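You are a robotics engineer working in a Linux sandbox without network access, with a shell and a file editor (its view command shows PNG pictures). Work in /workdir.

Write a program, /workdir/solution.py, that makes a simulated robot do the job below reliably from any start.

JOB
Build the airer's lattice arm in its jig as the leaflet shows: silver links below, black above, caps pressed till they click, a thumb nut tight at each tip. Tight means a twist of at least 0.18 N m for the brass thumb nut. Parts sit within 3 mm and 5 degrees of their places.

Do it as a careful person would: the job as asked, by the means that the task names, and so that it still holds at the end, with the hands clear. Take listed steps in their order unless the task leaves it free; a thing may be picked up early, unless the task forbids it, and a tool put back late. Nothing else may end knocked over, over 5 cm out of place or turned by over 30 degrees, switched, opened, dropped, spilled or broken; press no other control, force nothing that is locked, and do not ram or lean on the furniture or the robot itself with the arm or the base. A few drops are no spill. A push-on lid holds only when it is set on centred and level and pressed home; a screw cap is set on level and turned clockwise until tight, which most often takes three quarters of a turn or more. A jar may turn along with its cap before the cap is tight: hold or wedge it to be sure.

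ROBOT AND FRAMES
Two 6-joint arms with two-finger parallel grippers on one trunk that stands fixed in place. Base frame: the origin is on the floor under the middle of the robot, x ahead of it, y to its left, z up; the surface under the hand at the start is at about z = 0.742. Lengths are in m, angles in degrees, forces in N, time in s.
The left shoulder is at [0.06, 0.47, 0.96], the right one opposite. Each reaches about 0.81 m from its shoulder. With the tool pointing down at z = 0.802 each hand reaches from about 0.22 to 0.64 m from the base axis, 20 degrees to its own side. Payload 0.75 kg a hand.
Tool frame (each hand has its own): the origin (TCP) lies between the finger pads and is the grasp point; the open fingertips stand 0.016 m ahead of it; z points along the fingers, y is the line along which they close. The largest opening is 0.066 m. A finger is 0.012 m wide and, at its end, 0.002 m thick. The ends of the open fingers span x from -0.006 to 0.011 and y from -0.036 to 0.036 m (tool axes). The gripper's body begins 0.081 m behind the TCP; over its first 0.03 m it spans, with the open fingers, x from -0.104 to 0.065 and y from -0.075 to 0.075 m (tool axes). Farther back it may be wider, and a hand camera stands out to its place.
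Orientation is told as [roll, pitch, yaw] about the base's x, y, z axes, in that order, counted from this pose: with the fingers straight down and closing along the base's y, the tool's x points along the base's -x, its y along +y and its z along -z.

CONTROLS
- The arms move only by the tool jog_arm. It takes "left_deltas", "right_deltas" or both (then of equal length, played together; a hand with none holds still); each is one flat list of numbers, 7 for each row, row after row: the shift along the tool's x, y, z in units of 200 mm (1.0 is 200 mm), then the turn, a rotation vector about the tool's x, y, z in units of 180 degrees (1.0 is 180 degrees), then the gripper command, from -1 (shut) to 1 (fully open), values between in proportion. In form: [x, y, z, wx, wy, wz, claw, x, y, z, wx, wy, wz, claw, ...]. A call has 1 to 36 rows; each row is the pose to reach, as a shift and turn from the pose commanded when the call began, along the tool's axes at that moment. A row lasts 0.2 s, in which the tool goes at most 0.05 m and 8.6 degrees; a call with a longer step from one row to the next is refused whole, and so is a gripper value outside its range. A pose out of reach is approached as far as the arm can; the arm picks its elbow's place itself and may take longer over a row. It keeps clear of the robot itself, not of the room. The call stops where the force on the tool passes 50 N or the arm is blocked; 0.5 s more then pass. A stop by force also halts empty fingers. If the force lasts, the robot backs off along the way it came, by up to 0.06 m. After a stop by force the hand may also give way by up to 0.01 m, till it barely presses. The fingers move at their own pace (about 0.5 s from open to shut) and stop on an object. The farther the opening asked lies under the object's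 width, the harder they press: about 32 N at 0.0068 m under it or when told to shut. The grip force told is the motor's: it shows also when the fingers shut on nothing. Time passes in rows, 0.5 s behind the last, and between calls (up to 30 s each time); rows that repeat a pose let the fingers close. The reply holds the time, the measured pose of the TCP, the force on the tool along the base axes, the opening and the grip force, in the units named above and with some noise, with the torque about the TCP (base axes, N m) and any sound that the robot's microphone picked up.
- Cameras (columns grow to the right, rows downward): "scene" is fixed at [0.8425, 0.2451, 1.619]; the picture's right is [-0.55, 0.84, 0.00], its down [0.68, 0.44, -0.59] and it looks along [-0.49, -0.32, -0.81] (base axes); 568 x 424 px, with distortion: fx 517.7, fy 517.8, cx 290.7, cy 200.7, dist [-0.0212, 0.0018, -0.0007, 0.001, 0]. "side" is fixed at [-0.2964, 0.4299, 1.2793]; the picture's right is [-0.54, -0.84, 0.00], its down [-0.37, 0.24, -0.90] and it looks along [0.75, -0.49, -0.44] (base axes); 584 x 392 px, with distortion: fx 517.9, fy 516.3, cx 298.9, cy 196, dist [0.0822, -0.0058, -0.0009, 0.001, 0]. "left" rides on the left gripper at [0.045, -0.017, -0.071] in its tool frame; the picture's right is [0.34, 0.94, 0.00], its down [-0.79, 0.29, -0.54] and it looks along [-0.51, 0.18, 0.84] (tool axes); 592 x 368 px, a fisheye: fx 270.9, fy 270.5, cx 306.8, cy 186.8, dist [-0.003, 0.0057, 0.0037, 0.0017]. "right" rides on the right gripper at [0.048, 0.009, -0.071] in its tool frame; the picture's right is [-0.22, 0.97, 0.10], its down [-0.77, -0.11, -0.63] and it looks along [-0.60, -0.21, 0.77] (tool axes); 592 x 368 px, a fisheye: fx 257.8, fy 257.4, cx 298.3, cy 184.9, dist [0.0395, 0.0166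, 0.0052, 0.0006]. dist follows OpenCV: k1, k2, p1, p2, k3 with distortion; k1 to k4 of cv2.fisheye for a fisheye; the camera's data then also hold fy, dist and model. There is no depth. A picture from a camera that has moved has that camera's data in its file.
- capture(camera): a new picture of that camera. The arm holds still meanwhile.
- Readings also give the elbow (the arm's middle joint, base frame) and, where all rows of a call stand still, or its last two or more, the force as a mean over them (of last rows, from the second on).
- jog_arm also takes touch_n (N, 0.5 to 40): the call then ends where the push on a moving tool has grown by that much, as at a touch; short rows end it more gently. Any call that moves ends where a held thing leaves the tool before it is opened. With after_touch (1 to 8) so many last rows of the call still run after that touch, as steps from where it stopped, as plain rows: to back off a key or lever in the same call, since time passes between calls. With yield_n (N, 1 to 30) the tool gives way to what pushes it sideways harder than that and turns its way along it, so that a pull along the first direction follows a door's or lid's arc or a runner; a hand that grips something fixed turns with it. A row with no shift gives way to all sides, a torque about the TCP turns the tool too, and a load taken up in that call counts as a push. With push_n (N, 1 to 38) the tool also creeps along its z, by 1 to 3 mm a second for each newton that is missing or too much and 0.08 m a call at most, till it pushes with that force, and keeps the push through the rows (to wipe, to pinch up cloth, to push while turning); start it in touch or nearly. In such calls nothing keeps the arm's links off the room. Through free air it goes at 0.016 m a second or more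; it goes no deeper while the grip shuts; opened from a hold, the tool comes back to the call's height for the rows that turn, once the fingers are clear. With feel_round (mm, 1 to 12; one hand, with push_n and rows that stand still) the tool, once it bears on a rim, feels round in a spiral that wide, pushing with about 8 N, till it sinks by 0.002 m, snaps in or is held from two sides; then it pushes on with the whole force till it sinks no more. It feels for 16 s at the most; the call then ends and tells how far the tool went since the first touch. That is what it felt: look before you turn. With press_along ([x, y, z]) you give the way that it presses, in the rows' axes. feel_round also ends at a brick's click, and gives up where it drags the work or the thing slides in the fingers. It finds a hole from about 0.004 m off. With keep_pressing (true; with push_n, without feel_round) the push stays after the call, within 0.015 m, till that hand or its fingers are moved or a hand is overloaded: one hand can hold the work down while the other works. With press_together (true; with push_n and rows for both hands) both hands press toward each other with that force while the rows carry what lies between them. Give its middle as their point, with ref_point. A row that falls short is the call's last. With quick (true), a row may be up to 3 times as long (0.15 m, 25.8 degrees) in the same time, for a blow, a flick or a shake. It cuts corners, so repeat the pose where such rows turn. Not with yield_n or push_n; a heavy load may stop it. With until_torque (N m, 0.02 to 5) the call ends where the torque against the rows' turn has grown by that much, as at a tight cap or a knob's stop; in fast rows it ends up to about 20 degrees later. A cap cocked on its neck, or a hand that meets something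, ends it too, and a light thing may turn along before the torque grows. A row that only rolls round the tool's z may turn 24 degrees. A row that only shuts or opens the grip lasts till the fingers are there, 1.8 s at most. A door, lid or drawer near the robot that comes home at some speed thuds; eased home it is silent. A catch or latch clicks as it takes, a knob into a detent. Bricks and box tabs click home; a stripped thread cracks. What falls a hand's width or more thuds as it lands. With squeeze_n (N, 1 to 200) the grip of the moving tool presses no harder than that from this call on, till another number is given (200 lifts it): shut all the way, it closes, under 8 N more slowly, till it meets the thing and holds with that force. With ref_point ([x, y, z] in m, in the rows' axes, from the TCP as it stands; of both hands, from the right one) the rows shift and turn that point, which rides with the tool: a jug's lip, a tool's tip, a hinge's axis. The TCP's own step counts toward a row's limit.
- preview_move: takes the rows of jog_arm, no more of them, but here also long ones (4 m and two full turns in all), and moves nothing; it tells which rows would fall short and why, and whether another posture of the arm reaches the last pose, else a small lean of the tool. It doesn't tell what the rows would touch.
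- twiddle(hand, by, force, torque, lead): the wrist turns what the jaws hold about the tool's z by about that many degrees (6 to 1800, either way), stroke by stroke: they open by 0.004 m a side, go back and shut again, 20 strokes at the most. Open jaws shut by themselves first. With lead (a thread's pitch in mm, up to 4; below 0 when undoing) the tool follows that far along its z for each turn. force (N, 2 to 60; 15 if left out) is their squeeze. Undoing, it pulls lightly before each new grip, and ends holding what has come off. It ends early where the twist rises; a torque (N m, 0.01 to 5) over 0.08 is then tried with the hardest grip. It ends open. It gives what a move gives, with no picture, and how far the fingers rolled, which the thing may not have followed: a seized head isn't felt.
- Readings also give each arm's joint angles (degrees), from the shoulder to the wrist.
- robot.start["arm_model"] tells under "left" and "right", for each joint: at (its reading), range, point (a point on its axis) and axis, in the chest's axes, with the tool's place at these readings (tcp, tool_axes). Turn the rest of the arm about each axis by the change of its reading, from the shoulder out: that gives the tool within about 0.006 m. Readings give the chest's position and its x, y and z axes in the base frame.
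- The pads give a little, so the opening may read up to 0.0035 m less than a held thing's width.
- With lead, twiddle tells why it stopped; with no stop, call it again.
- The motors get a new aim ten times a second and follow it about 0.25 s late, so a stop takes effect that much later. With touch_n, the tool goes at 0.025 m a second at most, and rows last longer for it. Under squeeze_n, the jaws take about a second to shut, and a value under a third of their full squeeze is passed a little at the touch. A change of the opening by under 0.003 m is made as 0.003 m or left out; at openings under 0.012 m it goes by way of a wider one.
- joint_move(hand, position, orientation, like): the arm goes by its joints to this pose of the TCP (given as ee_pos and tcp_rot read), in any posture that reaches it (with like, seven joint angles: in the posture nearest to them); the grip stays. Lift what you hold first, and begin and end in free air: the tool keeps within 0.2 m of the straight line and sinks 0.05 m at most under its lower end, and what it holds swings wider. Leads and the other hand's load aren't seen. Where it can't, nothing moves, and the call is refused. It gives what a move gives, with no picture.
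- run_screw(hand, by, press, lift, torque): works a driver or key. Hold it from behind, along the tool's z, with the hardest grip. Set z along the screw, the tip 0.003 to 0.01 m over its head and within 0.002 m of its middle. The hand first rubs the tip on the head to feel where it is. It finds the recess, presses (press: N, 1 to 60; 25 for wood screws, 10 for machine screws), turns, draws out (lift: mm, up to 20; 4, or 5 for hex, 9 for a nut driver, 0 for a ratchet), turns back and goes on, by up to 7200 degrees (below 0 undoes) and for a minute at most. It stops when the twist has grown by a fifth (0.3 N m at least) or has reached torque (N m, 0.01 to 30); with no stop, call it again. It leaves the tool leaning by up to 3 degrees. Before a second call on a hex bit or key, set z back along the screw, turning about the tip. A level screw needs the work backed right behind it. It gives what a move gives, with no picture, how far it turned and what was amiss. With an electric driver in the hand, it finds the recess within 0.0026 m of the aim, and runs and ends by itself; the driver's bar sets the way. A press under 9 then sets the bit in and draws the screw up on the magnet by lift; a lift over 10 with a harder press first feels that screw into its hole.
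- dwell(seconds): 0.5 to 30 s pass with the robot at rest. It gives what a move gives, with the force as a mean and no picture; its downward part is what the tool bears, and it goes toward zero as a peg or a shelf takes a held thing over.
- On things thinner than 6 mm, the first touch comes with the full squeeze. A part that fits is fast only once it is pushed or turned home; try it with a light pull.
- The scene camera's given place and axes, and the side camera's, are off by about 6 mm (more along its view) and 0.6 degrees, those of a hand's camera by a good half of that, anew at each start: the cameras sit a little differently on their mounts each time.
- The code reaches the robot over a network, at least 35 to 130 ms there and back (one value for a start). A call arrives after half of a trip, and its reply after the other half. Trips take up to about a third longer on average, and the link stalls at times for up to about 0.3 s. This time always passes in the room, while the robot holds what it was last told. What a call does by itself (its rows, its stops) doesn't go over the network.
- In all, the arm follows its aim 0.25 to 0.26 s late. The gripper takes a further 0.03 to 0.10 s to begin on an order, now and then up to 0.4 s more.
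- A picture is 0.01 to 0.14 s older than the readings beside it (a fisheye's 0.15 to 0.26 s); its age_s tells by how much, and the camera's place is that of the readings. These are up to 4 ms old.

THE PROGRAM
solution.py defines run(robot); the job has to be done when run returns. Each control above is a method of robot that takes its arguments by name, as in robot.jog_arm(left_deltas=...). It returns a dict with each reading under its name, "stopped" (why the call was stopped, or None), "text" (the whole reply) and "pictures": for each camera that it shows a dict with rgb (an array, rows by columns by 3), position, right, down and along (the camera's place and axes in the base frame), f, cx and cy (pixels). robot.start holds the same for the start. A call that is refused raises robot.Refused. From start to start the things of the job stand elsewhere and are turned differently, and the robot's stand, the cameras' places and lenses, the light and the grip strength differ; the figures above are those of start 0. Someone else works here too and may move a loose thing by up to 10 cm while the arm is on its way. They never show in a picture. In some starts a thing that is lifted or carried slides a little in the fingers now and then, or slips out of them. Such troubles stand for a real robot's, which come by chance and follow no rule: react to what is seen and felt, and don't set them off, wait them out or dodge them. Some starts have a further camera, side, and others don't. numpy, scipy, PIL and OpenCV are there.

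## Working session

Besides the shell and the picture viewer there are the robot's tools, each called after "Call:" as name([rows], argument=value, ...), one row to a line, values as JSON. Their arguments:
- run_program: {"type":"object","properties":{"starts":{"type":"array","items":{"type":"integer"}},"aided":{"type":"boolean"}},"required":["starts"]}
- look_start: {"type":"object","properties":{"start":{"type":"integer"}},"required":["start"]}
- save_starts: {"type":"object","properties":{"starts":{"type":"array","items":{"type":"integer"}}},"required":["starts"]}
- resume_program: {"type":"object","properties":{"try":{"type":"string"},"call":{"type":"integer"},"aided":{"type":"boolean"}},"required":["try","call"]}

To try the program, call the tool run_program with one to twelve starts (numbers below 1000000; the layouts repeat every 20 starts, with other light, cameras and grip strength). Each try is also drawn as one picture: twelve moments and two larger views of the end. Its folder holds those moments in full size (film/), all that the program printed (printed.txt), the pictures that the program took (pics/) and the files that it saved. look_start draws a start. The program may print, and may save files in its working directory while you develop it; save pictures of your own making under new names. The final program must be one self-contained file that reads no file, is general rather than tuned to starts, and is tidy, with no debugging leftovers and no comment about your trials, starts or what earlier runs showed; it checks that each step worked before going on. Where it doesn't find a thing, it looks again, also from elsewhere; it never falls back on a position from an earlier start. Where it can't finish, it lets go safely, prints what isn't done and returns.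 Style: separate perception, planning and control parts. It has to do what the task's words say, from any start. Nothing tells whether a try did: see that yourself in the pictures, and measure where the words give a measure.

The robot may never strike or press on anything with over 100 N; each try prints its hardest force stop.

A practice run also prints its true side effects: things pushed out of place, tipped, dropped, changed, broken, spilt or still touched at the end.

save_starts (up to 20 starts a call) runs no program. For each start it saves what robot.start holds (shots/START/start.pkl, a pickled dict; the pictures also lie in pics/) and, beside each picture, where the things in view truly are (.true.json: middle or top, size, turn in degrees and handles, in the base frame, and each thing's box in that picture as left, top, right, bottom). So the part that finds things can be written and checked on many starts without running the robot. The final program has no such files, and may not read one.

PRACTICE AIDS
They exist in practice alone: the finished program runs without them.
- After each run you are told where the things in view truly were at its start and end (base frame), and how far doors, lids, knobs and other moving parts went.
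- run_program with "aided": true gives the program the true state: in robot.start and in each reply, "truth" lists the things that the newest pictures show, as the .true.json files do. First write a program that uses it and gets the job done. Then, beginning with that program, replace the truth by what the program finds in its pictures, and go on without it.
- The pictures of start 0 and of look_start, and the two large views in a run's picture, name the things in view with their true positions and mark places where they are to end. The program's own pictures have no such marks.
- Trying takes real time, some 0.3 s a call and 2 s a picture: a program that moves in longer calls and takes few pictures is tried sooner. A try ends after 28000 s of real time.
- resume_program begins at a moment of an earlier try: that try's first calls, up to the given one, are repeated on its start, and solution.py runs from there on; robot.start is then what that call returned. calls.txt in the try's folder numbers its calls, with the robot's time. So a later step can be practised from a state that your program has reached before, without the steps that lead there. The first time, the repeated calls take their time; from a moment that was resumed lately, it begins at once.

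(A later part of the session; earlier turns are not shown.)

View /workdir/v/a.png

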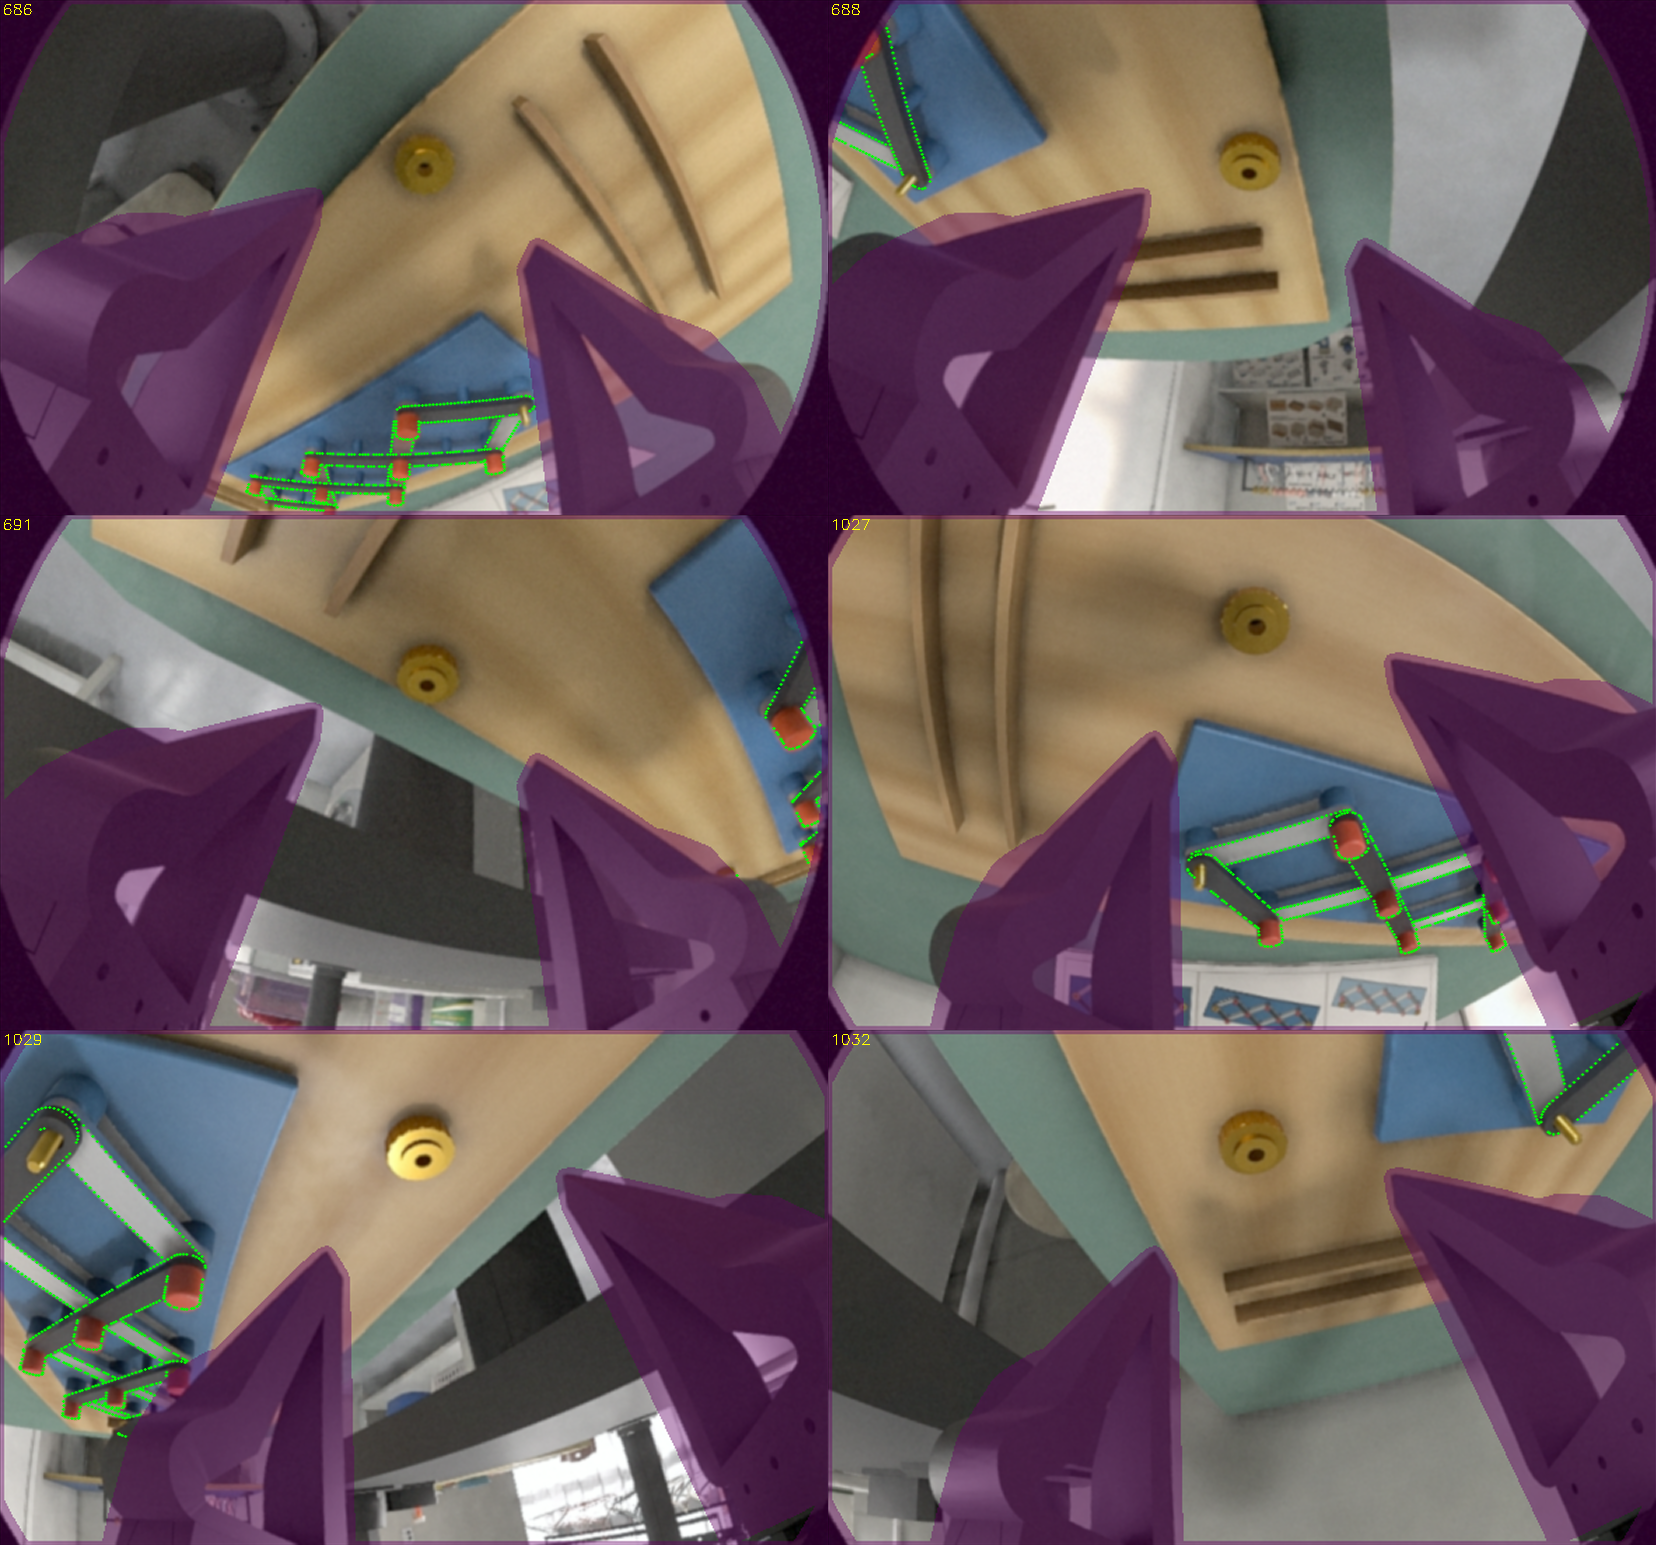

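```bash
cd /workdir && cp -r src src_v5 && wc -l src/*.py && cat mk.sh && cat src/00_head.py src/10_edges.py
```

```text
   141 src/00_head.py
    45 src/10_edges.py
   401 src/12_shapes.py
   153 src/20_vision.py
   267 src/22_calib.py
   324 src/24_things.py
   300 src/30_plan.py
   305 src/40_control.py
   349 src/50_job.py
  2285 total
#!/bin/bash
# mk.sh dev [SNAP STEPS] | mk.sh final
if [ "$1" = final ]; then
  cat src/*.py | grep -v -E '^\s*dbg\(|# dbg$' | cat -s | python -c "
import sys,re
s=sys.stdin.read()
s=re.sub(r'\n\n(?=(class |def |# ====.*\n# [A-Z]))','\n\n\n',s)
s=re.sub(r'(\n    [^\n]*\n)\n(?=[A-Za-z#])(?!class |def )',lambda m:m.group(1)+'\n\n',s)
open('solution.py','w').write(s)"
else (cat src/*.py; echo "SNAP='$2'; STEPS=${3:-99}; DROP=${4:-0}"; cat rec.py) > solution.py; fi
python -c "import ast;ast.parse(open('solution.py').read())"
"""Builds the airer's lattice arm in its jig with two hands.

The leaflet's order is kept: long and short silver links, long and short black
links, eight caps, two thumb nuts.  Every grasp and every fit is guided by the
camera of the hand that does it, since the arms' own readings are too coarse.

Parts of this file: geometry, shapes of the things, perception, planning,
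control, and the job itself.  Lengths are in metres and angles in radians.
"""
import contextlib
import copy
import itertools
import time
from collections import Counter, namedtuple

import cv2
import numpy as np
from scipy.spatial.transform import Rotation

MM = 0.001
DEG = np.pi / 180
UP = np.array([0.0, 0.0, 1.0])
SIDES = ("left", "right")


class Failed(Exception):
    """A step did not work; the text says why."""


# =============================================================================
# Geometry
# =============================================================================

def rot_y(angle):
    c, s = np.cos(angle), np.sin(angle)
    return np.array([[c, 0, s], [0, 1, 0], [-s, 0, c]])


def rot_z(angle):
    c, s = np.cos(angle), np.sin(angle)
    return np.array([[c, -s, 0], [s, c, 0], [0, 0, 1]])


def rot(vector):
    return cv2.Rodrigues(np.array(vector, float))[0]


def rotvec(matrix):
    return Rotation.from_matrix(matrix).as_rotvec()


def norm(vectors):
    return np.linalg.norm(vectors, axis=-1)


def unit(vectors):
    return vectors / np.maximum(norm(vectors), 1e-12)[..., None]


def wrap(angle, period=2 * np.pi):
    return (angle + period / 2) % period - period / 2


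def ramp(value, zero, one):
    return np.clip((value - zero) / (one - zero), 0, 1)


def grid(*axes):
    """All combinations of the values on the axes, one a row."""
    return np.stack(np.meshgrid(*axes, indexing="ij"), -1).reshape(-1, len(axes))


def segment_distance(points, a, b):
    """Distance of points from the segments a-b; the arguments broadcast."""
    span = b - a
    along = np.sum((points - a) * span, -1) / np.maximum(np.sum(span * span, -1), 1e-12)
    return norm(points - a - np.clip(along, 0, 1)[..., None] * span)


class Pose:
    """A rigid motion: position p and axes R."""

    def __init__(self, p=(0, 0, 0), R=None):
        self.p = np.array(p, float)
        self.R = np.eye(3) if R is None else R

    def __matmul__(self, other):
        return Pose(self.p + self.R @ other.p, self.R @ other.R)

    def __call__(self, points):
        return np.asarray(points, float) @ self.R.T + self.p

    def inverse(self):
        return Pose(-self.R.T @ self.p, self.R.T)

    def shifted(self, shift):
        return Pose(self.p + shift, self.R)

    def raised(self, height):
        return self.shifted(height * UP)

    def nudged(self, step):
        """Shifted by step[:3] and turned by step[3:6], both in the outer frame."""
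        return Pose(self.p + step[:3], rot(step[3:6]) @ self.R)

    def step_to(self, other):
        return np.r_[other.p - self.p, rotvec(other.R @ self.R.T)]

    @property
    def yaw(self):
        return np.arctan2(self.R[1, 0], self.R[0, 0])

    @property
    def tilt(self):
        return np.arccos(np.clip(self.R[2, 2], -1, 1))


def spread(sideways, height, tilt, yaw):
    """A tolerance or a doubt about a pose, from millimetres and degrees."""
    return np.r_[np.array([sideways, sideways, height]) * MM, np.array([tilt, tilt, yaw]) * DEG]


def seek(score, points, pivot, covariance):
    """The shift and turn about the pivot that give the points the best score, in three ever finer stages."""
    draws, root = np.random.default_rng(0), np.linalg.cholesky(covariance)
    best = np.zeros((1, 6))
    for stage, count in enumerate((5000, 1200, 1200)):
        steps = np.resize(best, (count, 6)) + draws.normal(size=(count, 6)) @ root.T * 1.2 / 3.5 ** stage
        turns = Rotation.from_rotvec(steps[:, 3:]).as_matrix().transpose(0, 2, 1)
        best = steps[np.argsort(-score((points - pivot) @ turns + pivot + steps[:, None, :3], stage))[:8]]
    return best[0]


def jacobian(function, x, steps):
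    """The function's value at x and its derivatives, one a column."""
    value = function(x)
    columns = [(function(x + step * axis) - value) / step
               for step, axis in zip(steps, np.eye(len(x)))]
    return value, np.stack(columns, -1)


# =============================================================================
# Shapes of the things
# =============================================================================

# The qualities of a colour (see qualities()).  An edge's contrast tells which of
# them are higher inside the outline than outside.
LIGHT, BLUE, RED, BRASS, GREY = np.eye(5)


class Edges:
    """Points on outlines, with the direction along and out of each, and its contrast."""

    def __init__(self, points, along, outward, contrast):
        self.points = np.asarray(points, float)
        self.along = np.broadcast_to(np.asarray(along, float), self.points.shape)
        self.outward = np.broadcast_to(np.asarray(outward, float), self.points.shape)
        self.contrast = np.broadcast_to(contrast, (len(self.points), len(LIGHT)))

    def __len__(self):
        return len(self.points)

    def __getitem__(self, chosen):
        return Edges(self.points[chosen], self.along[chosen], self.outward[chosen], self.contrast[chosen])

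    def placed(self, pose, scale=1.0):
        return Edges(pose(self.points * scale), self.along @ pose.R.T, self.outward @ pose.R.T, self.contrast)

    @staticmethod
    def join(parts):
        return Edges(*(np.concatenate([getattr(part, name) for part in parts])
                       for name in ("points", "along", "outward", "contrast")))

    @staticmethod
    def line(a, b, outward, contrast, count):
        a, b = np.asarray(a, float), np.asarray(b, float)
        shares = (np.arange(count)[:, None] + 0.5) / count
        return Edges(a + shares * (b - a), unit(b - a), outward, contrast)

    @staticmethod
    def arc(centre, radius, contrast, count, first=0.0, sweep=2 * np.pi):
        angle = first + sweep * (np.arange(count) + 0.5) / count
        radial = np.c_[np.cos(angle), np.sin(angle), np.zeros(count)]
        return Edges(np.asarray(centre) + radius * radial, np.cross(UP, radial), radial, contrast)
```

```bash
cd /workdir && cat src/12_shapes.py src/20_vision.py
```

```text
class Prism:
    """An upright solid: all within radius of the segment a-b, from low to high."""

    def __init__(self, a, b, radius, low, high):
        self.a, self.b = np.array(a[:2], float), np.array(b[:2], float)
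        self.radius, self.low, self.high = radius, low, high

    def hides(self, points, eye, margin):
        """Whether the solid, grown by margin, lies between the points and the eye."""
        rise = np.maximum(eye[2] - points[:, 2], 1e-6)
        enter = np.maximum((self.low - margin - points[:, 2]) / rise, 0)
        leave = (self.high + margin - points[:, 2]) / rise
        shares = np.linspace(enter, leave, 7)[..., None]
        path = points[:, :2] + shares * (eye[:2] - points[:, :2])
        return (leave > enter) & (segment_distance(path, self.a, self.b).min(0) < self.radius + margin)

    def rim(self, contrast, spacing=2 * MM):
        """The outline of the top face."""
        a, b = np.r_[self.a, self.high], np.r_[self.b, self.high]
        count = int(np.pi * self.radius / spacing) + 2
        if norm(b - a) == 0:
            return Edges.arc(a, self.radius, contrast, 2 * count)
        side = np.cross(UP, unit(b - a))
        first = np.arctan2(side[1], side[0])
        return Edges.join(
            [Edges.arc(a, self.radius, contrast, count, first, np.pi),
             Edges.arc(b, self.radius, contrast, count, first + np.pi, np.pi)]
            + [Edges.line(a + self.radius * out, b + self.radius * out, out, contrast,
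                          int(norm(b - a) / spacing / 1.5)) for out in (side, -side)])

    def silhouette(self, eye, contrast, spacing=2 * MM):
        """The outline as it is seen from the eye."""
        rim = self.rim(contrast, spacing)
        facing = np.sum(rim.outward * (eye - rim.points), -1) > 0
        top = rim[facing != (eye[2] > self.high)]
        foot = rim[facing != (eye[2] < self.low)].placed(Pose((0, 0, self.low - self.high)))
        return Edges.join([top, foot] + self.flanks(eye, contrast, spacing))

    def flanks(self, eye, contrast, spacing=2 * MM):
        """The two upright lines that bound a cylinder as it is seen from the eye."""
        toward = eye[:2] - self.a
        if norm(self.b - self.a) > 0 or norm(toward) < 2 * self.radius:
            return []
        slant = norm(toward) / norm(eye - np.r_[self.a, self.high])
        lines = []
        for sign in (1, -1):
            angle = np.arctan2(toward[1], toward[0]) + sign * np.arccos(self.radius / norm(toward))
            out = rot_z(angle)[:, 0]
            foot = np.r_[self.a, 0] + self.radius * out
            lines.append(Edges.line(foot + self.low * UP, foot + self.high * UP, out, contrast,
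                                    int((self.high - self.low) * slant / spacing) + 1))
        return lines


def cylinder(centre, radius, low, high):
    return Prism(centre, centre, radius, low, high)


# The kit's sizes are given at scale 1; its true scale is measured with the jig.
PITCH = 75 * MM
SPLAY = 40 * DEG

# Crossings of the lattice as (across, along), link by link in the leaflet's
# order.  A short link's second crossing is a tip of the arm.
SILVER_SEATS = [((-1, 0), (0, -1), (1, -2)), ((-1, 2), (0, 1), (1, 0)), ((-1, -2), (0, -3)), ((1, 2), (0, 3))]
BLACK_SEATS = [((-1, 0), (0, 1), (1, 2)), ((-1, -2), (0, -1), (1, 0)), ((-1, 2), (0, 3)), ((1, -2), (0, -3))]
TIPS = [(0, 3), (0, -3)]
PIVOTS = [crossing for seat in SILVER_SEATS for crossing in seat if crossing not in TIPS]


def node(crossing):
    """Where a crossing lies in the jig's frame."""
    return PITCH * np.array([crossing[0] * np.sin(SPLAY), crossing[1] * np.cos(SPLAY), 0])


def spans(seats):
    return [(node(a), node(b)) for seat in seats for a, b in zip(seat, seat[1:])]


class JigShape:
    """The blue plate.  Its frame has x away from the robot and y along the arm."""

    name = "jig"
    half = np.array([68.9, 195.15, 0]) * MM
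    foot = -4.05 * MM
    ground = -6.3 * MM
    seat = 13.7 * MM
    socket_top = 12.9 * MM
    stripe_top = 1.26 * MM

    def __init__(self):
        sockets = [node(crossing) for crossing in PIVOTS + TIPS]
        self.posts = [cylinder((a + b) / 2, 3.6 * MM, 0, 16.8 * MM) for a, b in spans(BLACK_SEATS)]
        self.solids = [cylinder(centre, 9.35 * MM, 0, self.socket_top) for centre in sockets] + self.posts
        self.stripes = [Prism(a, b, 4.11 * MM, 0, self.stripe_top) for a, b in spans(SILVER_SEATS)]
        self.marks = [Edges.arc(centre + self.socket_top * UP, 6.1 * MM, -LIGHT, 16) for centre in sockets]
        for a, b in spans(SILVER_SEATS):
            inset, side = 11 * MM * unit(b - a), np.cross(UP, unit(b - a))
            for out in (side, -side):
                shift = 4.11 * MM * out + self.stripe_top * UP
                self.marks.append(Edges.line(a + inset + shift, b - inset + shift, out, -BLUE, 12))

    def edges(self, eye):
        corners = self.half * [(1, 1, 0), (-1, 1, 0), (-1, -1, 0), (1, -1, 0), (1, 1, 0)]
        lines = []
        for a, b in zip(corners, corners[1:]):
            out = unit(a + b)
            drop = self.foot * UP * (out @ (eye - a) > 0)
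            lines.append(Edges.line(a + drop, b + drop, out, BLUE, int(norm(b - a) / (4 * MM))))
        return Edges.join(lines + self.marks)


class LinkShape:
    """A flat link along x, with its underside at z = 0."""

    is_link = True

    def __init__(self, name, joints):
        self.name = name
        self.joints = PITCH * np.outer(np.arange(joints) - (joints - 1) / 2, [1, 0, 0])
        self.body = Prism(self.joints[0], self.joints[-1], self.radius, 0, self.height)
        self.solids = [self.body]
        self.symmetries = [0, np.pi]


class SilverLink(LinkShape):
    """A link with pins above and their heads below; a short one has its brass stud at +x."""

    radius = 8.0 * MM
    height = 3.0 * MM
    washer_top = 4.0 * MM
    pin_top = 18.6 * MM
    stud_top = 21.2 * MM
    foot = -5.2 * MM
    slack = 2.3 * MM

    def __init__(self, name, joints):
        super().__init__(name, joints)
        self.has_stud = joints == 2
        tops = [self.pin_top, self.stud_top] if self.has_stud else [self.pin_top] * joints
        self.pins = [cylinder(joint, 3.1 * MM, self.washer_top, top) for joint, top in zip(self.joints, tops)]
        self.solids += self.pins
        if self.has_stud:
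            self.symmetries = [0]

    def edges(self, eye):
        washers = Edges.join([Edges.arc(joint + self.washer_top * UP, 6 * MM, -LIGHT, 24) for joint in self.joints])
        far_rims = washers[np.sum(washers.outward * unit(eye - washers.points), -1) < 0.1]
        return Edges.join([self.body.rim(GREY + 0.6 * LIGHT, 1.5 * MM), far_rims])

    @staticmethod
    def likeness(looks, wood):
        return ramp(looks @ GREY, -0.27, -0.12) * ramp((looks - wood) @ LIGHT, -0.45, -0.2)


class BlackLink(LinkShape):
    radius = 7.9 * MM
    height = 4.0 * MM
    hole = 3.6 * MM
    foot = 0.0
    slack = 4 * MM
    has_stud = False

    def edges(self, eye):
        contrast = 0.7 * (GREY - LIGHT)
        holes = Edges.join([Edges.arc(joint + self.height * UP, self.hole, -contrast, 16) for joint in self.joints])
        sight = unit(eye - holes.points)
        near_rims = holes[(np.sum(holes.outward * sight, -1) > -0.05) & (sight[:, 2] > 0.68)]
        return Edges.join([self.body.silhouette(eye, contrast, 1.5 * MM), near_rims])

    @staticmethod
    def likeness(looks, wood):
        return ramp(looks @ GREY, -0.3, -0.15) * ramp((looks - wood) @ LIGHT, 0, -0.3)


class RoundShape:
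    """A cap or nut, standing on z = 0 as it is fitted."""

    foot = 0.0
    is_link = has_stud = False
    joints = np.zeros((1, 3))
    symmetries = np.arange(0, 360, 15) * DEG

    def __init__(self):
        self.body = cylinder((0, 0), self.radius, 0, self.height)
        self.solids = [self.body]


class CapShape(RoundShape):
    name = "cap"
    radius = 7.3 * MM
    height = 12.4 * MM
    slack = 5 * MM

    def edges(self, eye):
        return self.body.silhouette(eye, RED, 1.2 * MM)

    @staticmethod
    def likeness(looks, wood):
        return ramp((looks - wood) @ RED, 0.35, 0.75)


class NutShape(RoundShape):
    name = "thumb nut"
    radius = 12.35 * MM
    height = 11.9 * MM
    hole = 2.9 * MM
    slack = 12 * MM
    lead = 1 * MM

    def edges(self, eye):
        """Only the face counts, since the side mirrors whatever is near."""
        face = self.height * UP * (eye[2] > self.height / 2)
        rim = Edges.arc(face, self.radius, BRASS + 0.3 * LIGHT, 54)
        far_rim = rim[np.sum(rim.outward * unit(eye - rim.points), -1) < 0.1]
        return Edges.join([far_rim, Edges.arc(face, self.hole, -LIGHT, 24)])

    @staticmethod
    def likeness(looks, wood):
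        return ramp((looks - wood) @ BRASS, 0.12, 0.35)


JIG, CAP, NUT = JigShape(), CapShape(), NutShape()
LONG_SILVER, SHORT_SILVER = SilverLink("long silver link", 3), SilverLink("short silver link", 2)
LONG_BLACK, SHORT_BLACK = BlackLink("long black link", 3), BlackLink("short black link", 2)


class Fingers:
    """The fingers in the tool's frame, from points (x, distance behind the pad, z) in mm."""

    END = 15.6 * MM
    FRONT = 8.35 * MM
    PAD = np.array([3.5, 0, 11.4]) * MM
    CORNER = np.array([FRONT, 0, END])
    BODY = grid(np.linspace(-104, 65, 8), np.linspace(-75, 75, 7), [-81]) * MM
    BLADE = [(8.4, 0, 15.6), (8.4, 2.2, 15.6), (-1.4, 0, 15.6), (-1.4, 2.2, 15.6), (16, 3.5, -22),
             (16, 18, -22), (-31, 8, -68), (-31, 35, -68), (10, 8, -68), (10, 35, -68)]
    KNUCKLE = [(16, 4, -22), (16, 22, -22), (21, 5, -32), (21, 24, -32), (20, 6, -44),
               (20, 30, -44), (12, 8, -68), (12, 40, -68), (0, 8, -68), (0, 40, -68)]

    ENVELOPE = np.concatenate([np.linspace(a, b, 6) * [1, sign, 1] * MM for sign in (1, -1) for a, b in (
        ((8, 32, 16), (25, 60, -45)), ((25, 60, -45), (25, 75, -95)), ((50, 15, -74), (62, 10, -82)),
        ((-2, 32, 16), (-25, 62, -45)), ((-25, 62, -45), (-25, 75, -95)), ((-97, 18, -90), (-108, 18, -123)))])

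    @staticmethod
    def points(points, sign, opening):
        return (np.array(points) * MM + [0, opening / 2, 0]) * [1, sign, 1]

    @classmethod
    def edges(cls, opening):
        lines = []
        for sign in (1, -1):
            for a, b, out, count in (((8.35, 2.2, 15.6), (14.7, 15.3, -15.5), (1, sign, 0), 20),
                                     ((7.3, 0, 15.6), (-0.4, 0, 15.6), (0, -sign, 1), 12),
                                     ((-1.4, 0, 15.6), (-17.5, 4.4, -29.5), (0, -sign, 0), 25)):
                lines.append(Edges.line(*cls.points([a, b], sign, opening), out, -LIGHT, count))
        return Edges.join(lines)

    @classmethod
    def outline(cls, opening):
        """Points along the corners of both blades, from the tips up."""
        tips, roots = np.array(cls.BLADE[:4]), [(16, 3.5, -22), (16, 18, -22), (-15, 3.5, -22), (-15, 18, -22)]
        points = np.concatenate([tips + share * (roots - tips) for share in (0, 0.1, 0.2, 0.4, 0.7, 1)])
        points = np.r_[points, (tips[:2] + tips[2:]) / 2]
        return np.concatenate([cls.points(points, sign, opening) for sign in (1, -1)])

    @classmethod
    def hulls(cls, opening):
        for sign, corners in itertools.product((1, -1), (cls.BLADE, cls.KNUCKLE)):
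            pairs = itertools.combinations(cls.points(corners, sign, opening), 2)
            yield np.concatenate([np.linspace(a, b, 6) for a, b in pairs])


class Thing:
    """A shape at a pose, at the kit's scale, and the views that showed it there."""

    def __init__(self, shape, pose, scale, views=()):
        self.shape, self.pose, self.scale, self.views = shape, pose, scale, list(views)

    def at(self, pose):
        return Thing(self.shape, pose, self.scale, self.views)

    def turned(self, turn):
        """The thing turned about its middle, by a turn that is given in the outer frame."""
        return self.at(Pose(self.middle, turn) @ self.pose.shifted(-self.middle))

    def alikes(self):
        """The thing in all poses that make no difference to it."""
        return [self.at(self.pose @ Pose(R=rot_z(turn))) for turn in self.shape.symmetries]

    def point(self, local):
        return self.pose(np.asarray(local) * self.scale)

    def local(self, points):
        return self.pose.inverse()(points) / self.scale

    @property
    def middle(self):
        return self.point(self.shape.height / 2 * UP)

    @property
    def joints(self):
        return self.point(self.shape.joints)

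    @property
    def width(self):
        return 2 * self.shape.radius * self.scale

    @property
    def bottom(self):
        """The height of the thing's lowest point."""
        ends = self.point([joint + z * UP for joint in self.shape.joints for z in (self.shape.foot, self.shape.height)])
        return ends[:, 2].min() - self.width / 2 * np.sin(self.pose.tilt)

    def core(self):
        """Points that are spread through the thing, a little inside its outline."""
        rim = self.shape.body.rim(GREY, (7 if self.shape.is_link else 4) * MM)
        return self.point(rim.points - 0.3 * self.shape.radius * rim.outward - self.shape.height / 2 * UP)

    def distance(self, points):
        """How far the points are from the thing's outline, seen from above."""
        a, b = self.point(self.shape.joints[[0, -1]] + self.shape.height / 2 * UP)[:, :2]
        return segment_distance(points[..., :2], a, b) - self.shape.radius * self.scale

    def sits_in(self, place):
        """Whether the thing is down in a place, but for its shape's slack."""
        return self.pose.tilt < 15 * DEG and any(
            norm(apart[:, :2]).max() < 3 * MM and abs(apart[:, 2]).max() < self.shape.slack
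            for apart in (alike.joints - place.joints for alike in self.alikes()))

    def solids(self):
        """Upright solids that enclose the thing."""
        solids = []
        for solid in self.shape.solids:
            ends = self.point([np.r_[end, z] for end in (solid.a, solid.b) for z in (solid.low, solid.high)])
            radius = solid.radius * self.scale
            solids.append(Prism(ends[0], ends[-1], radius, ends[:, 2].min(),
                                ends[:, 2].max() + radius * np.sin(self.pose.tilt)))
        return solids

    def hides(self, points, eye, margin):
        points, eye = self.local(points), self.local(eye)
        return np.any([solid.hides(points, eye, margin) for solid in self.shape.solids], 0)


class ArmModel:
    """An arm's nominal kinematics: waist, shoulder, elbow, forearm roll, wrist pitch and roll."""

    def __init__(self, side, start):
        model = start["arm_model"][side]
        shoulder, elbow, wrist = np.array(model["point"])[[1, 3, 5]]
        self.side = side
        self.signs = np.array([-1, 1, 1, -1, 1, -1]) if side == "left" else np.ones(6)
        self.shoulder = start["chest position"] + shoulder
        self.upper, self.fore, self.hand = norm(np.diff([shoulder, elbow, wrist, model["tcp"]], axis=0))
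        self.bend = np.arccos((elbow - shoulder)[2] / self.upper) - model["at"][1] * DEG

    def frames(self, q):
        """The tool's pose, and a point on each joint's axis and that axis."""
        waist = rot_z(q[0])
        elbow = self.shoulder + self.upper * (waist @ rot_y(q[1] + self.bend))[:, 2]
        fore = waist @ rot_y(q[1] + q[2]) @ rot_z(q[3])
        wrist = elbow + self.fore * fore[:, 2]
        tool = fore @ rot_y(q[4]) @ rot_z(q[5])
        points = [self.shoulder, self.shoulder, elbow, wrist, wrist, wrist]
        axes = [UP, waist[:, 1], waist[:, 1], fore[:, 2], fore[:, 1], tool[:, 2]]
        return Pose(wrist + self.hand * tool[:, 2], tool), points, axes

    def pose(self, q):
        return self.frames(q)[0]

    def rates(self, q, focus=(0, 0, 0)):
        """Shift of a point of the tool, and the tool's turn, for a turn of each joint."""
        tool, points, axes = self.frames(q)
        return np.r_[np.cross(axes, tool(focus) - np.array(points)).T, np.array(axes).T]

    def joints(self, tool):
        """The joint angles for a pose; one that is out of reach gives a straight arm."""
        wrist = tool((0, 0, -self.hand)) - self.shoulder
        cosine = (wrist @ wrist - self.upper ** 2 - self.fore ** 2) / (2 * self.upper * self.fore)
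        elbow = np.arccos(np.clip(cosine, -1, 1))
        waist = np.arctan2(wrist[1], wrist[0])
        shoulder = np.arctan2(norm(wrist[:2]), wrist[2]) - np.arctan2(
            self.fore * np.sin(elbow), self.upper + self.fore * np.cos(elbow))
        rest = (rot_z(waist) @ rot_y(shoulder + elbow)).T @ tool.R
        return np.array([waist, shoulder - self.bend, elbow + self.bend, np.arctan2(rest[1, 2], rest[0, 2]),
                         np.arccos(np.clip(rest[2, 2], -1, 1)), np.arctan2(rest[2, 1], -rest[2, 0])])

    def read_pose(self, reply):
        turn = Rotation.from_euler("xyz", reply[self.side + "_tcp_rot"], degrees=True).as_matrix()
        return Pose(reply[self.side + "_ee_pos"], turn @ rot_y(np.pi))

    def read_joints(self, reply):
        """The told joint angles, made finer with the told pose."""
        q = np.delete(reply[self.side + "_joint angles"], 2) * DEG * self.signs
        weight = np.repeat([7.0, 1.0], 3)
        rates = weight[:, None] * self.rates(q)
        miss = weight * self.pose(q).step_to(self.read_pose(reply))
        return q + np.linalg.solve(rates.T @ rates + np.eye(6), rates.T @ miss)


# =============================================================================
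# Perception: pictures and the fitting of outlines
# =============================================================================

class Picture:
    """One picture, its lens and the place that the robot tells for the camera."""

    def __init__(self, data, white=(1, 1, 1)):
        self.focal = np.array([data["f"], data.get("fy", data["f"])])
        self.centre = np.array([data["cx"], data["cy"]])
        self.fisheye = data.get("model") == "fisheye"
        self.dist = np.array(data.get("dist", np.zeros(5)), float)
        u, _, vt = np.linalg.svd(np.c_[data["right"], data["down"], data["along"]])
        self.told = Pose(data["position"], u @ vt)
        self.rgb = cv2.GaussianBlur(np.asarray(data["rgb"], np.float32), (0, 0), 0.7) / np.float32(white)
        self.white = white  # dbg
        self.usable = np.zeros(self.rgb.shape[:2], np.uint8)
        self.usable[3:-3, 3:-3] = 1
        if self.fisheye:
            self._cut_dark_corners()

    def _cut_dark_corners(self):
        rows, columns = np.indices(self.usable.shape)
        radius = np.hypot(columns - self.centre[0], rows - self.centre[1])
        lit = radius[self.rgb.max(2) > 20]
        if lit.size:
            self.usable[radius > np.percentile(lit, 99.9) - 5] = 0

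    def project(self, points):
        """Pixels of points that are given in the camera's frame."""
        xy, z = points[..., :2], points[..., 2]
        if self.fisheye:
            off_axis = np.maximum(norm(xy), 1e-9)
            angle = np.arctan2(off_axis, z)
            bend = np.polyval(np.r_[self.dist[::-1], 1], np.minimum(angle, 1.5) ** 2)
            flat = xy * (angle * bend / off_axis)[..., None]
        else:
            k1, k2, p1, p2, k3 = self.dist
            flat = xy / np.maximum(z, 1e-3)[..., None]
            x, y = np.moveaxis(np.clip(flat, -1, 1), -1, 0)
            r2 = x * x + y * y
            flat = flat * (1 + r2 * (k1 + r2 * (k2 + r2 * k3)))[..., None] + np.stack(
                [2 * p1 * x * y + p2 * (r2 + 2 * x * x), p1 * (r2 + 2 * y * y) + 2 * p2 * x * y], -1)
        return flat * self.focal + self.centre

    def cover(self, points, margin=3):
        """Marks what lies behind a convex body (camera frame) as hidden, with a margin in pixels."""
        hull = cv2.convexHull(np.round(self.project(points)).astype(np.int32))
        cv2.fillConvexPoly(self.usable, hull, 0)
        cv2.polylines(self.usable, [hull], True, 0, 2 * margin + 1)

    def shows(self, pixels):
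        return sample(self.usable, pixels, cv2.INTER_NEAREST) > 0


def sample(image, pixels, mode=cv2.INTER_LINEAR):
    """The image's values at an array of pixels."""
    flat = np.clip(pixels, -9, 9999).reshape(-1, 2).astype(np.float32)
    count = len(flat)
    block = np.resize(flat, (count // 512 + 1, 512, 2))
    values = cv2.remap(image, block, None, mode, borderMode=cv2.BORDER_REPLICATE)
    return values.reshape((-1,) + image.shape[2:])[:count].reshape(pixels.shape[:-1] + image.shape[2:])


def edge_pixels(picture, edges, points=None):
    """Pixels of edges (camera frame), and the directions there from inside to outside."""
    points = edges.points if points is None else points
    pixels = picture.project(points)
    along = unit(picture.project(points + 1e-4 * edges.along) - pixels)
    across = np.stack([along[..., 1], -along[..., 0]], -1)
    outward = picture.project(points + 1e-4 * edges.outward) - pixels
    return pixels, across * np.where(np.sum(across * outward, -1) < 0, -1, 1)[..., None]


def qualities(rgb):
    """How light, blue, red, brassy and grey colours are; only the first depends on the light."""
    r, g, b = np.moveaxis(np.log(rgb + 5), -1, 0)
    tint = r - 2 * g + b
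    return np.stack([(r + g + b) / 3, b - r, tint, g - b, -np.hypot(b - r, tint)], -1)


def edge_support(picture, edges, points, width):
    """For each placing of the edges' points, the summed evidence in the picture."""
    pixels, across = edge_pixels(picture, edges, points)
    inside, outside = (qualities(sample(picture.rgb, pixels + k * across)) for k in (-width, width))
    strength = np.sum((inside - outside) * edges.contrast, -1)
    return np.sum(np.tanh(strength / 0.4) * picture.shows(pixels), -1)


def measure_edges(picture, edges, reach):
    """Seeks each edge within reach (pixels): where it is, its normal, and whether found."""
    pixels, across = edge_pixels(picture, edges)
    offsets = np.arange(-reach - 3, reach + 3.01, 0.5)
    line = pixels[:, None] + offsets[:, None] * across[:, None]
    side = (across[:, ::-1] * [1, -1])[:, None]
    profile = sum(sample(picture.rgb, line + k * side) for k in (-1, 0, 1)) / 3
    looks = qualities(profile)
    strength = np.sum(np.maximum((looks[:, :-6] - looks[:, 6:]) * edges.contrast[:, None], -0.05), -1)
    change = profile[:, :-6] - profile[:, 6:]
    offsets = offsets[3:-3]
    rows = np.arange(len(pixels))
    nearness = np.exp(-0.5 * (offsets / reach) ** 2) * (abs(offsets) <= reach)
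    best = np.argmax(strength * nearness, 1)
    slope = np.sum((profile[:, 1:-5] - profile[:, 5:-1]) * unit(change[rows, best])[:, None], -1)
    close = abs(np.arange(len(offsets)) - best[:, None]) <= 2
    peak = np.argmax(np.where(close, slope, -np.inf), 1)
    before, top, after = (slope[rows, peak + k] for k in (-1, 0, 1))
    fraction = np.clip(0.5 * (after - before) / np.maximum(2 * top - before - after, 1e-6), -1, 1)
    seen = pixels + (offsets[peak] + 0.5 * fraction)[:, None] * across
    found = (strength[rows, best] > 0.1) & (top > 4) & picture.shows(pixels) & picture.shows(seen)
    return seen, across, found


class Fit:
    """The parameters that lay a model's edges on the edges in pictures.

    model(x) lists (picture, edges in that camera's frame), and spread tells how
    far x may be from zero, as standard deviations or as a covariance.
    """

    EDGE_NOISE = 0.7

    def __init__(self, model, spread, reaches=(6, 3, 2), start=None):
        spread = np.asarray(spread, float)
        prior = np.diag(spread ** -2) if spread.ndim == 1 else np.linalg.inv(spread)
        self.x = np.zeros(len(prior)) if start is None else np.array(start, float)
        for reach in reaches:
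            self._improve(model, prior, reach)

    def _improve(self, model, prior, reach):
        placed = model(self.x)
        seen, across, found = (np.concatenate(column) for column in
                               zip(*(measure_edges(picture, edges, reach) for picture, edges in placed)))

        def misses(x):
            pixels = np.concatenate([picture.project(edges.points) for picture, edges in model(x)])
            return np.sum((pixels - seen) * across, -1)

        miss, slopes = jacobian(misses, self.x, np.full(len(self.x), 1e-5))
        step = np.zeros(len(self.x))
        for tolerance in np.geomspace(reach, max(0.5, reach / 5), 6):
            weight = found / (1 + ((miss + slopes @ step) / tolerance) ** 2) ** 2 / self.EDGE_NOISE ** 2
            self.information = (slopes.T * weight) @ slopes
            self.covariance = np.linalg.inv(self.information + prior)
            step = -self.covariance @ ((slopes.T * weight) @ miss + prior @ self.x)
        self.x = self.x + step
        self.miss = miss + slopes @ step
        self.agrees = found & (abs(self.miss) < 1.0)
        self.shown = np.concatenate([picture.shows(picture.project(edges.points)) for picture, edges in placed])
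        self.count = int(self.agrees.sum())
        self.share = self.count / max(1, self.shown.sum())
```

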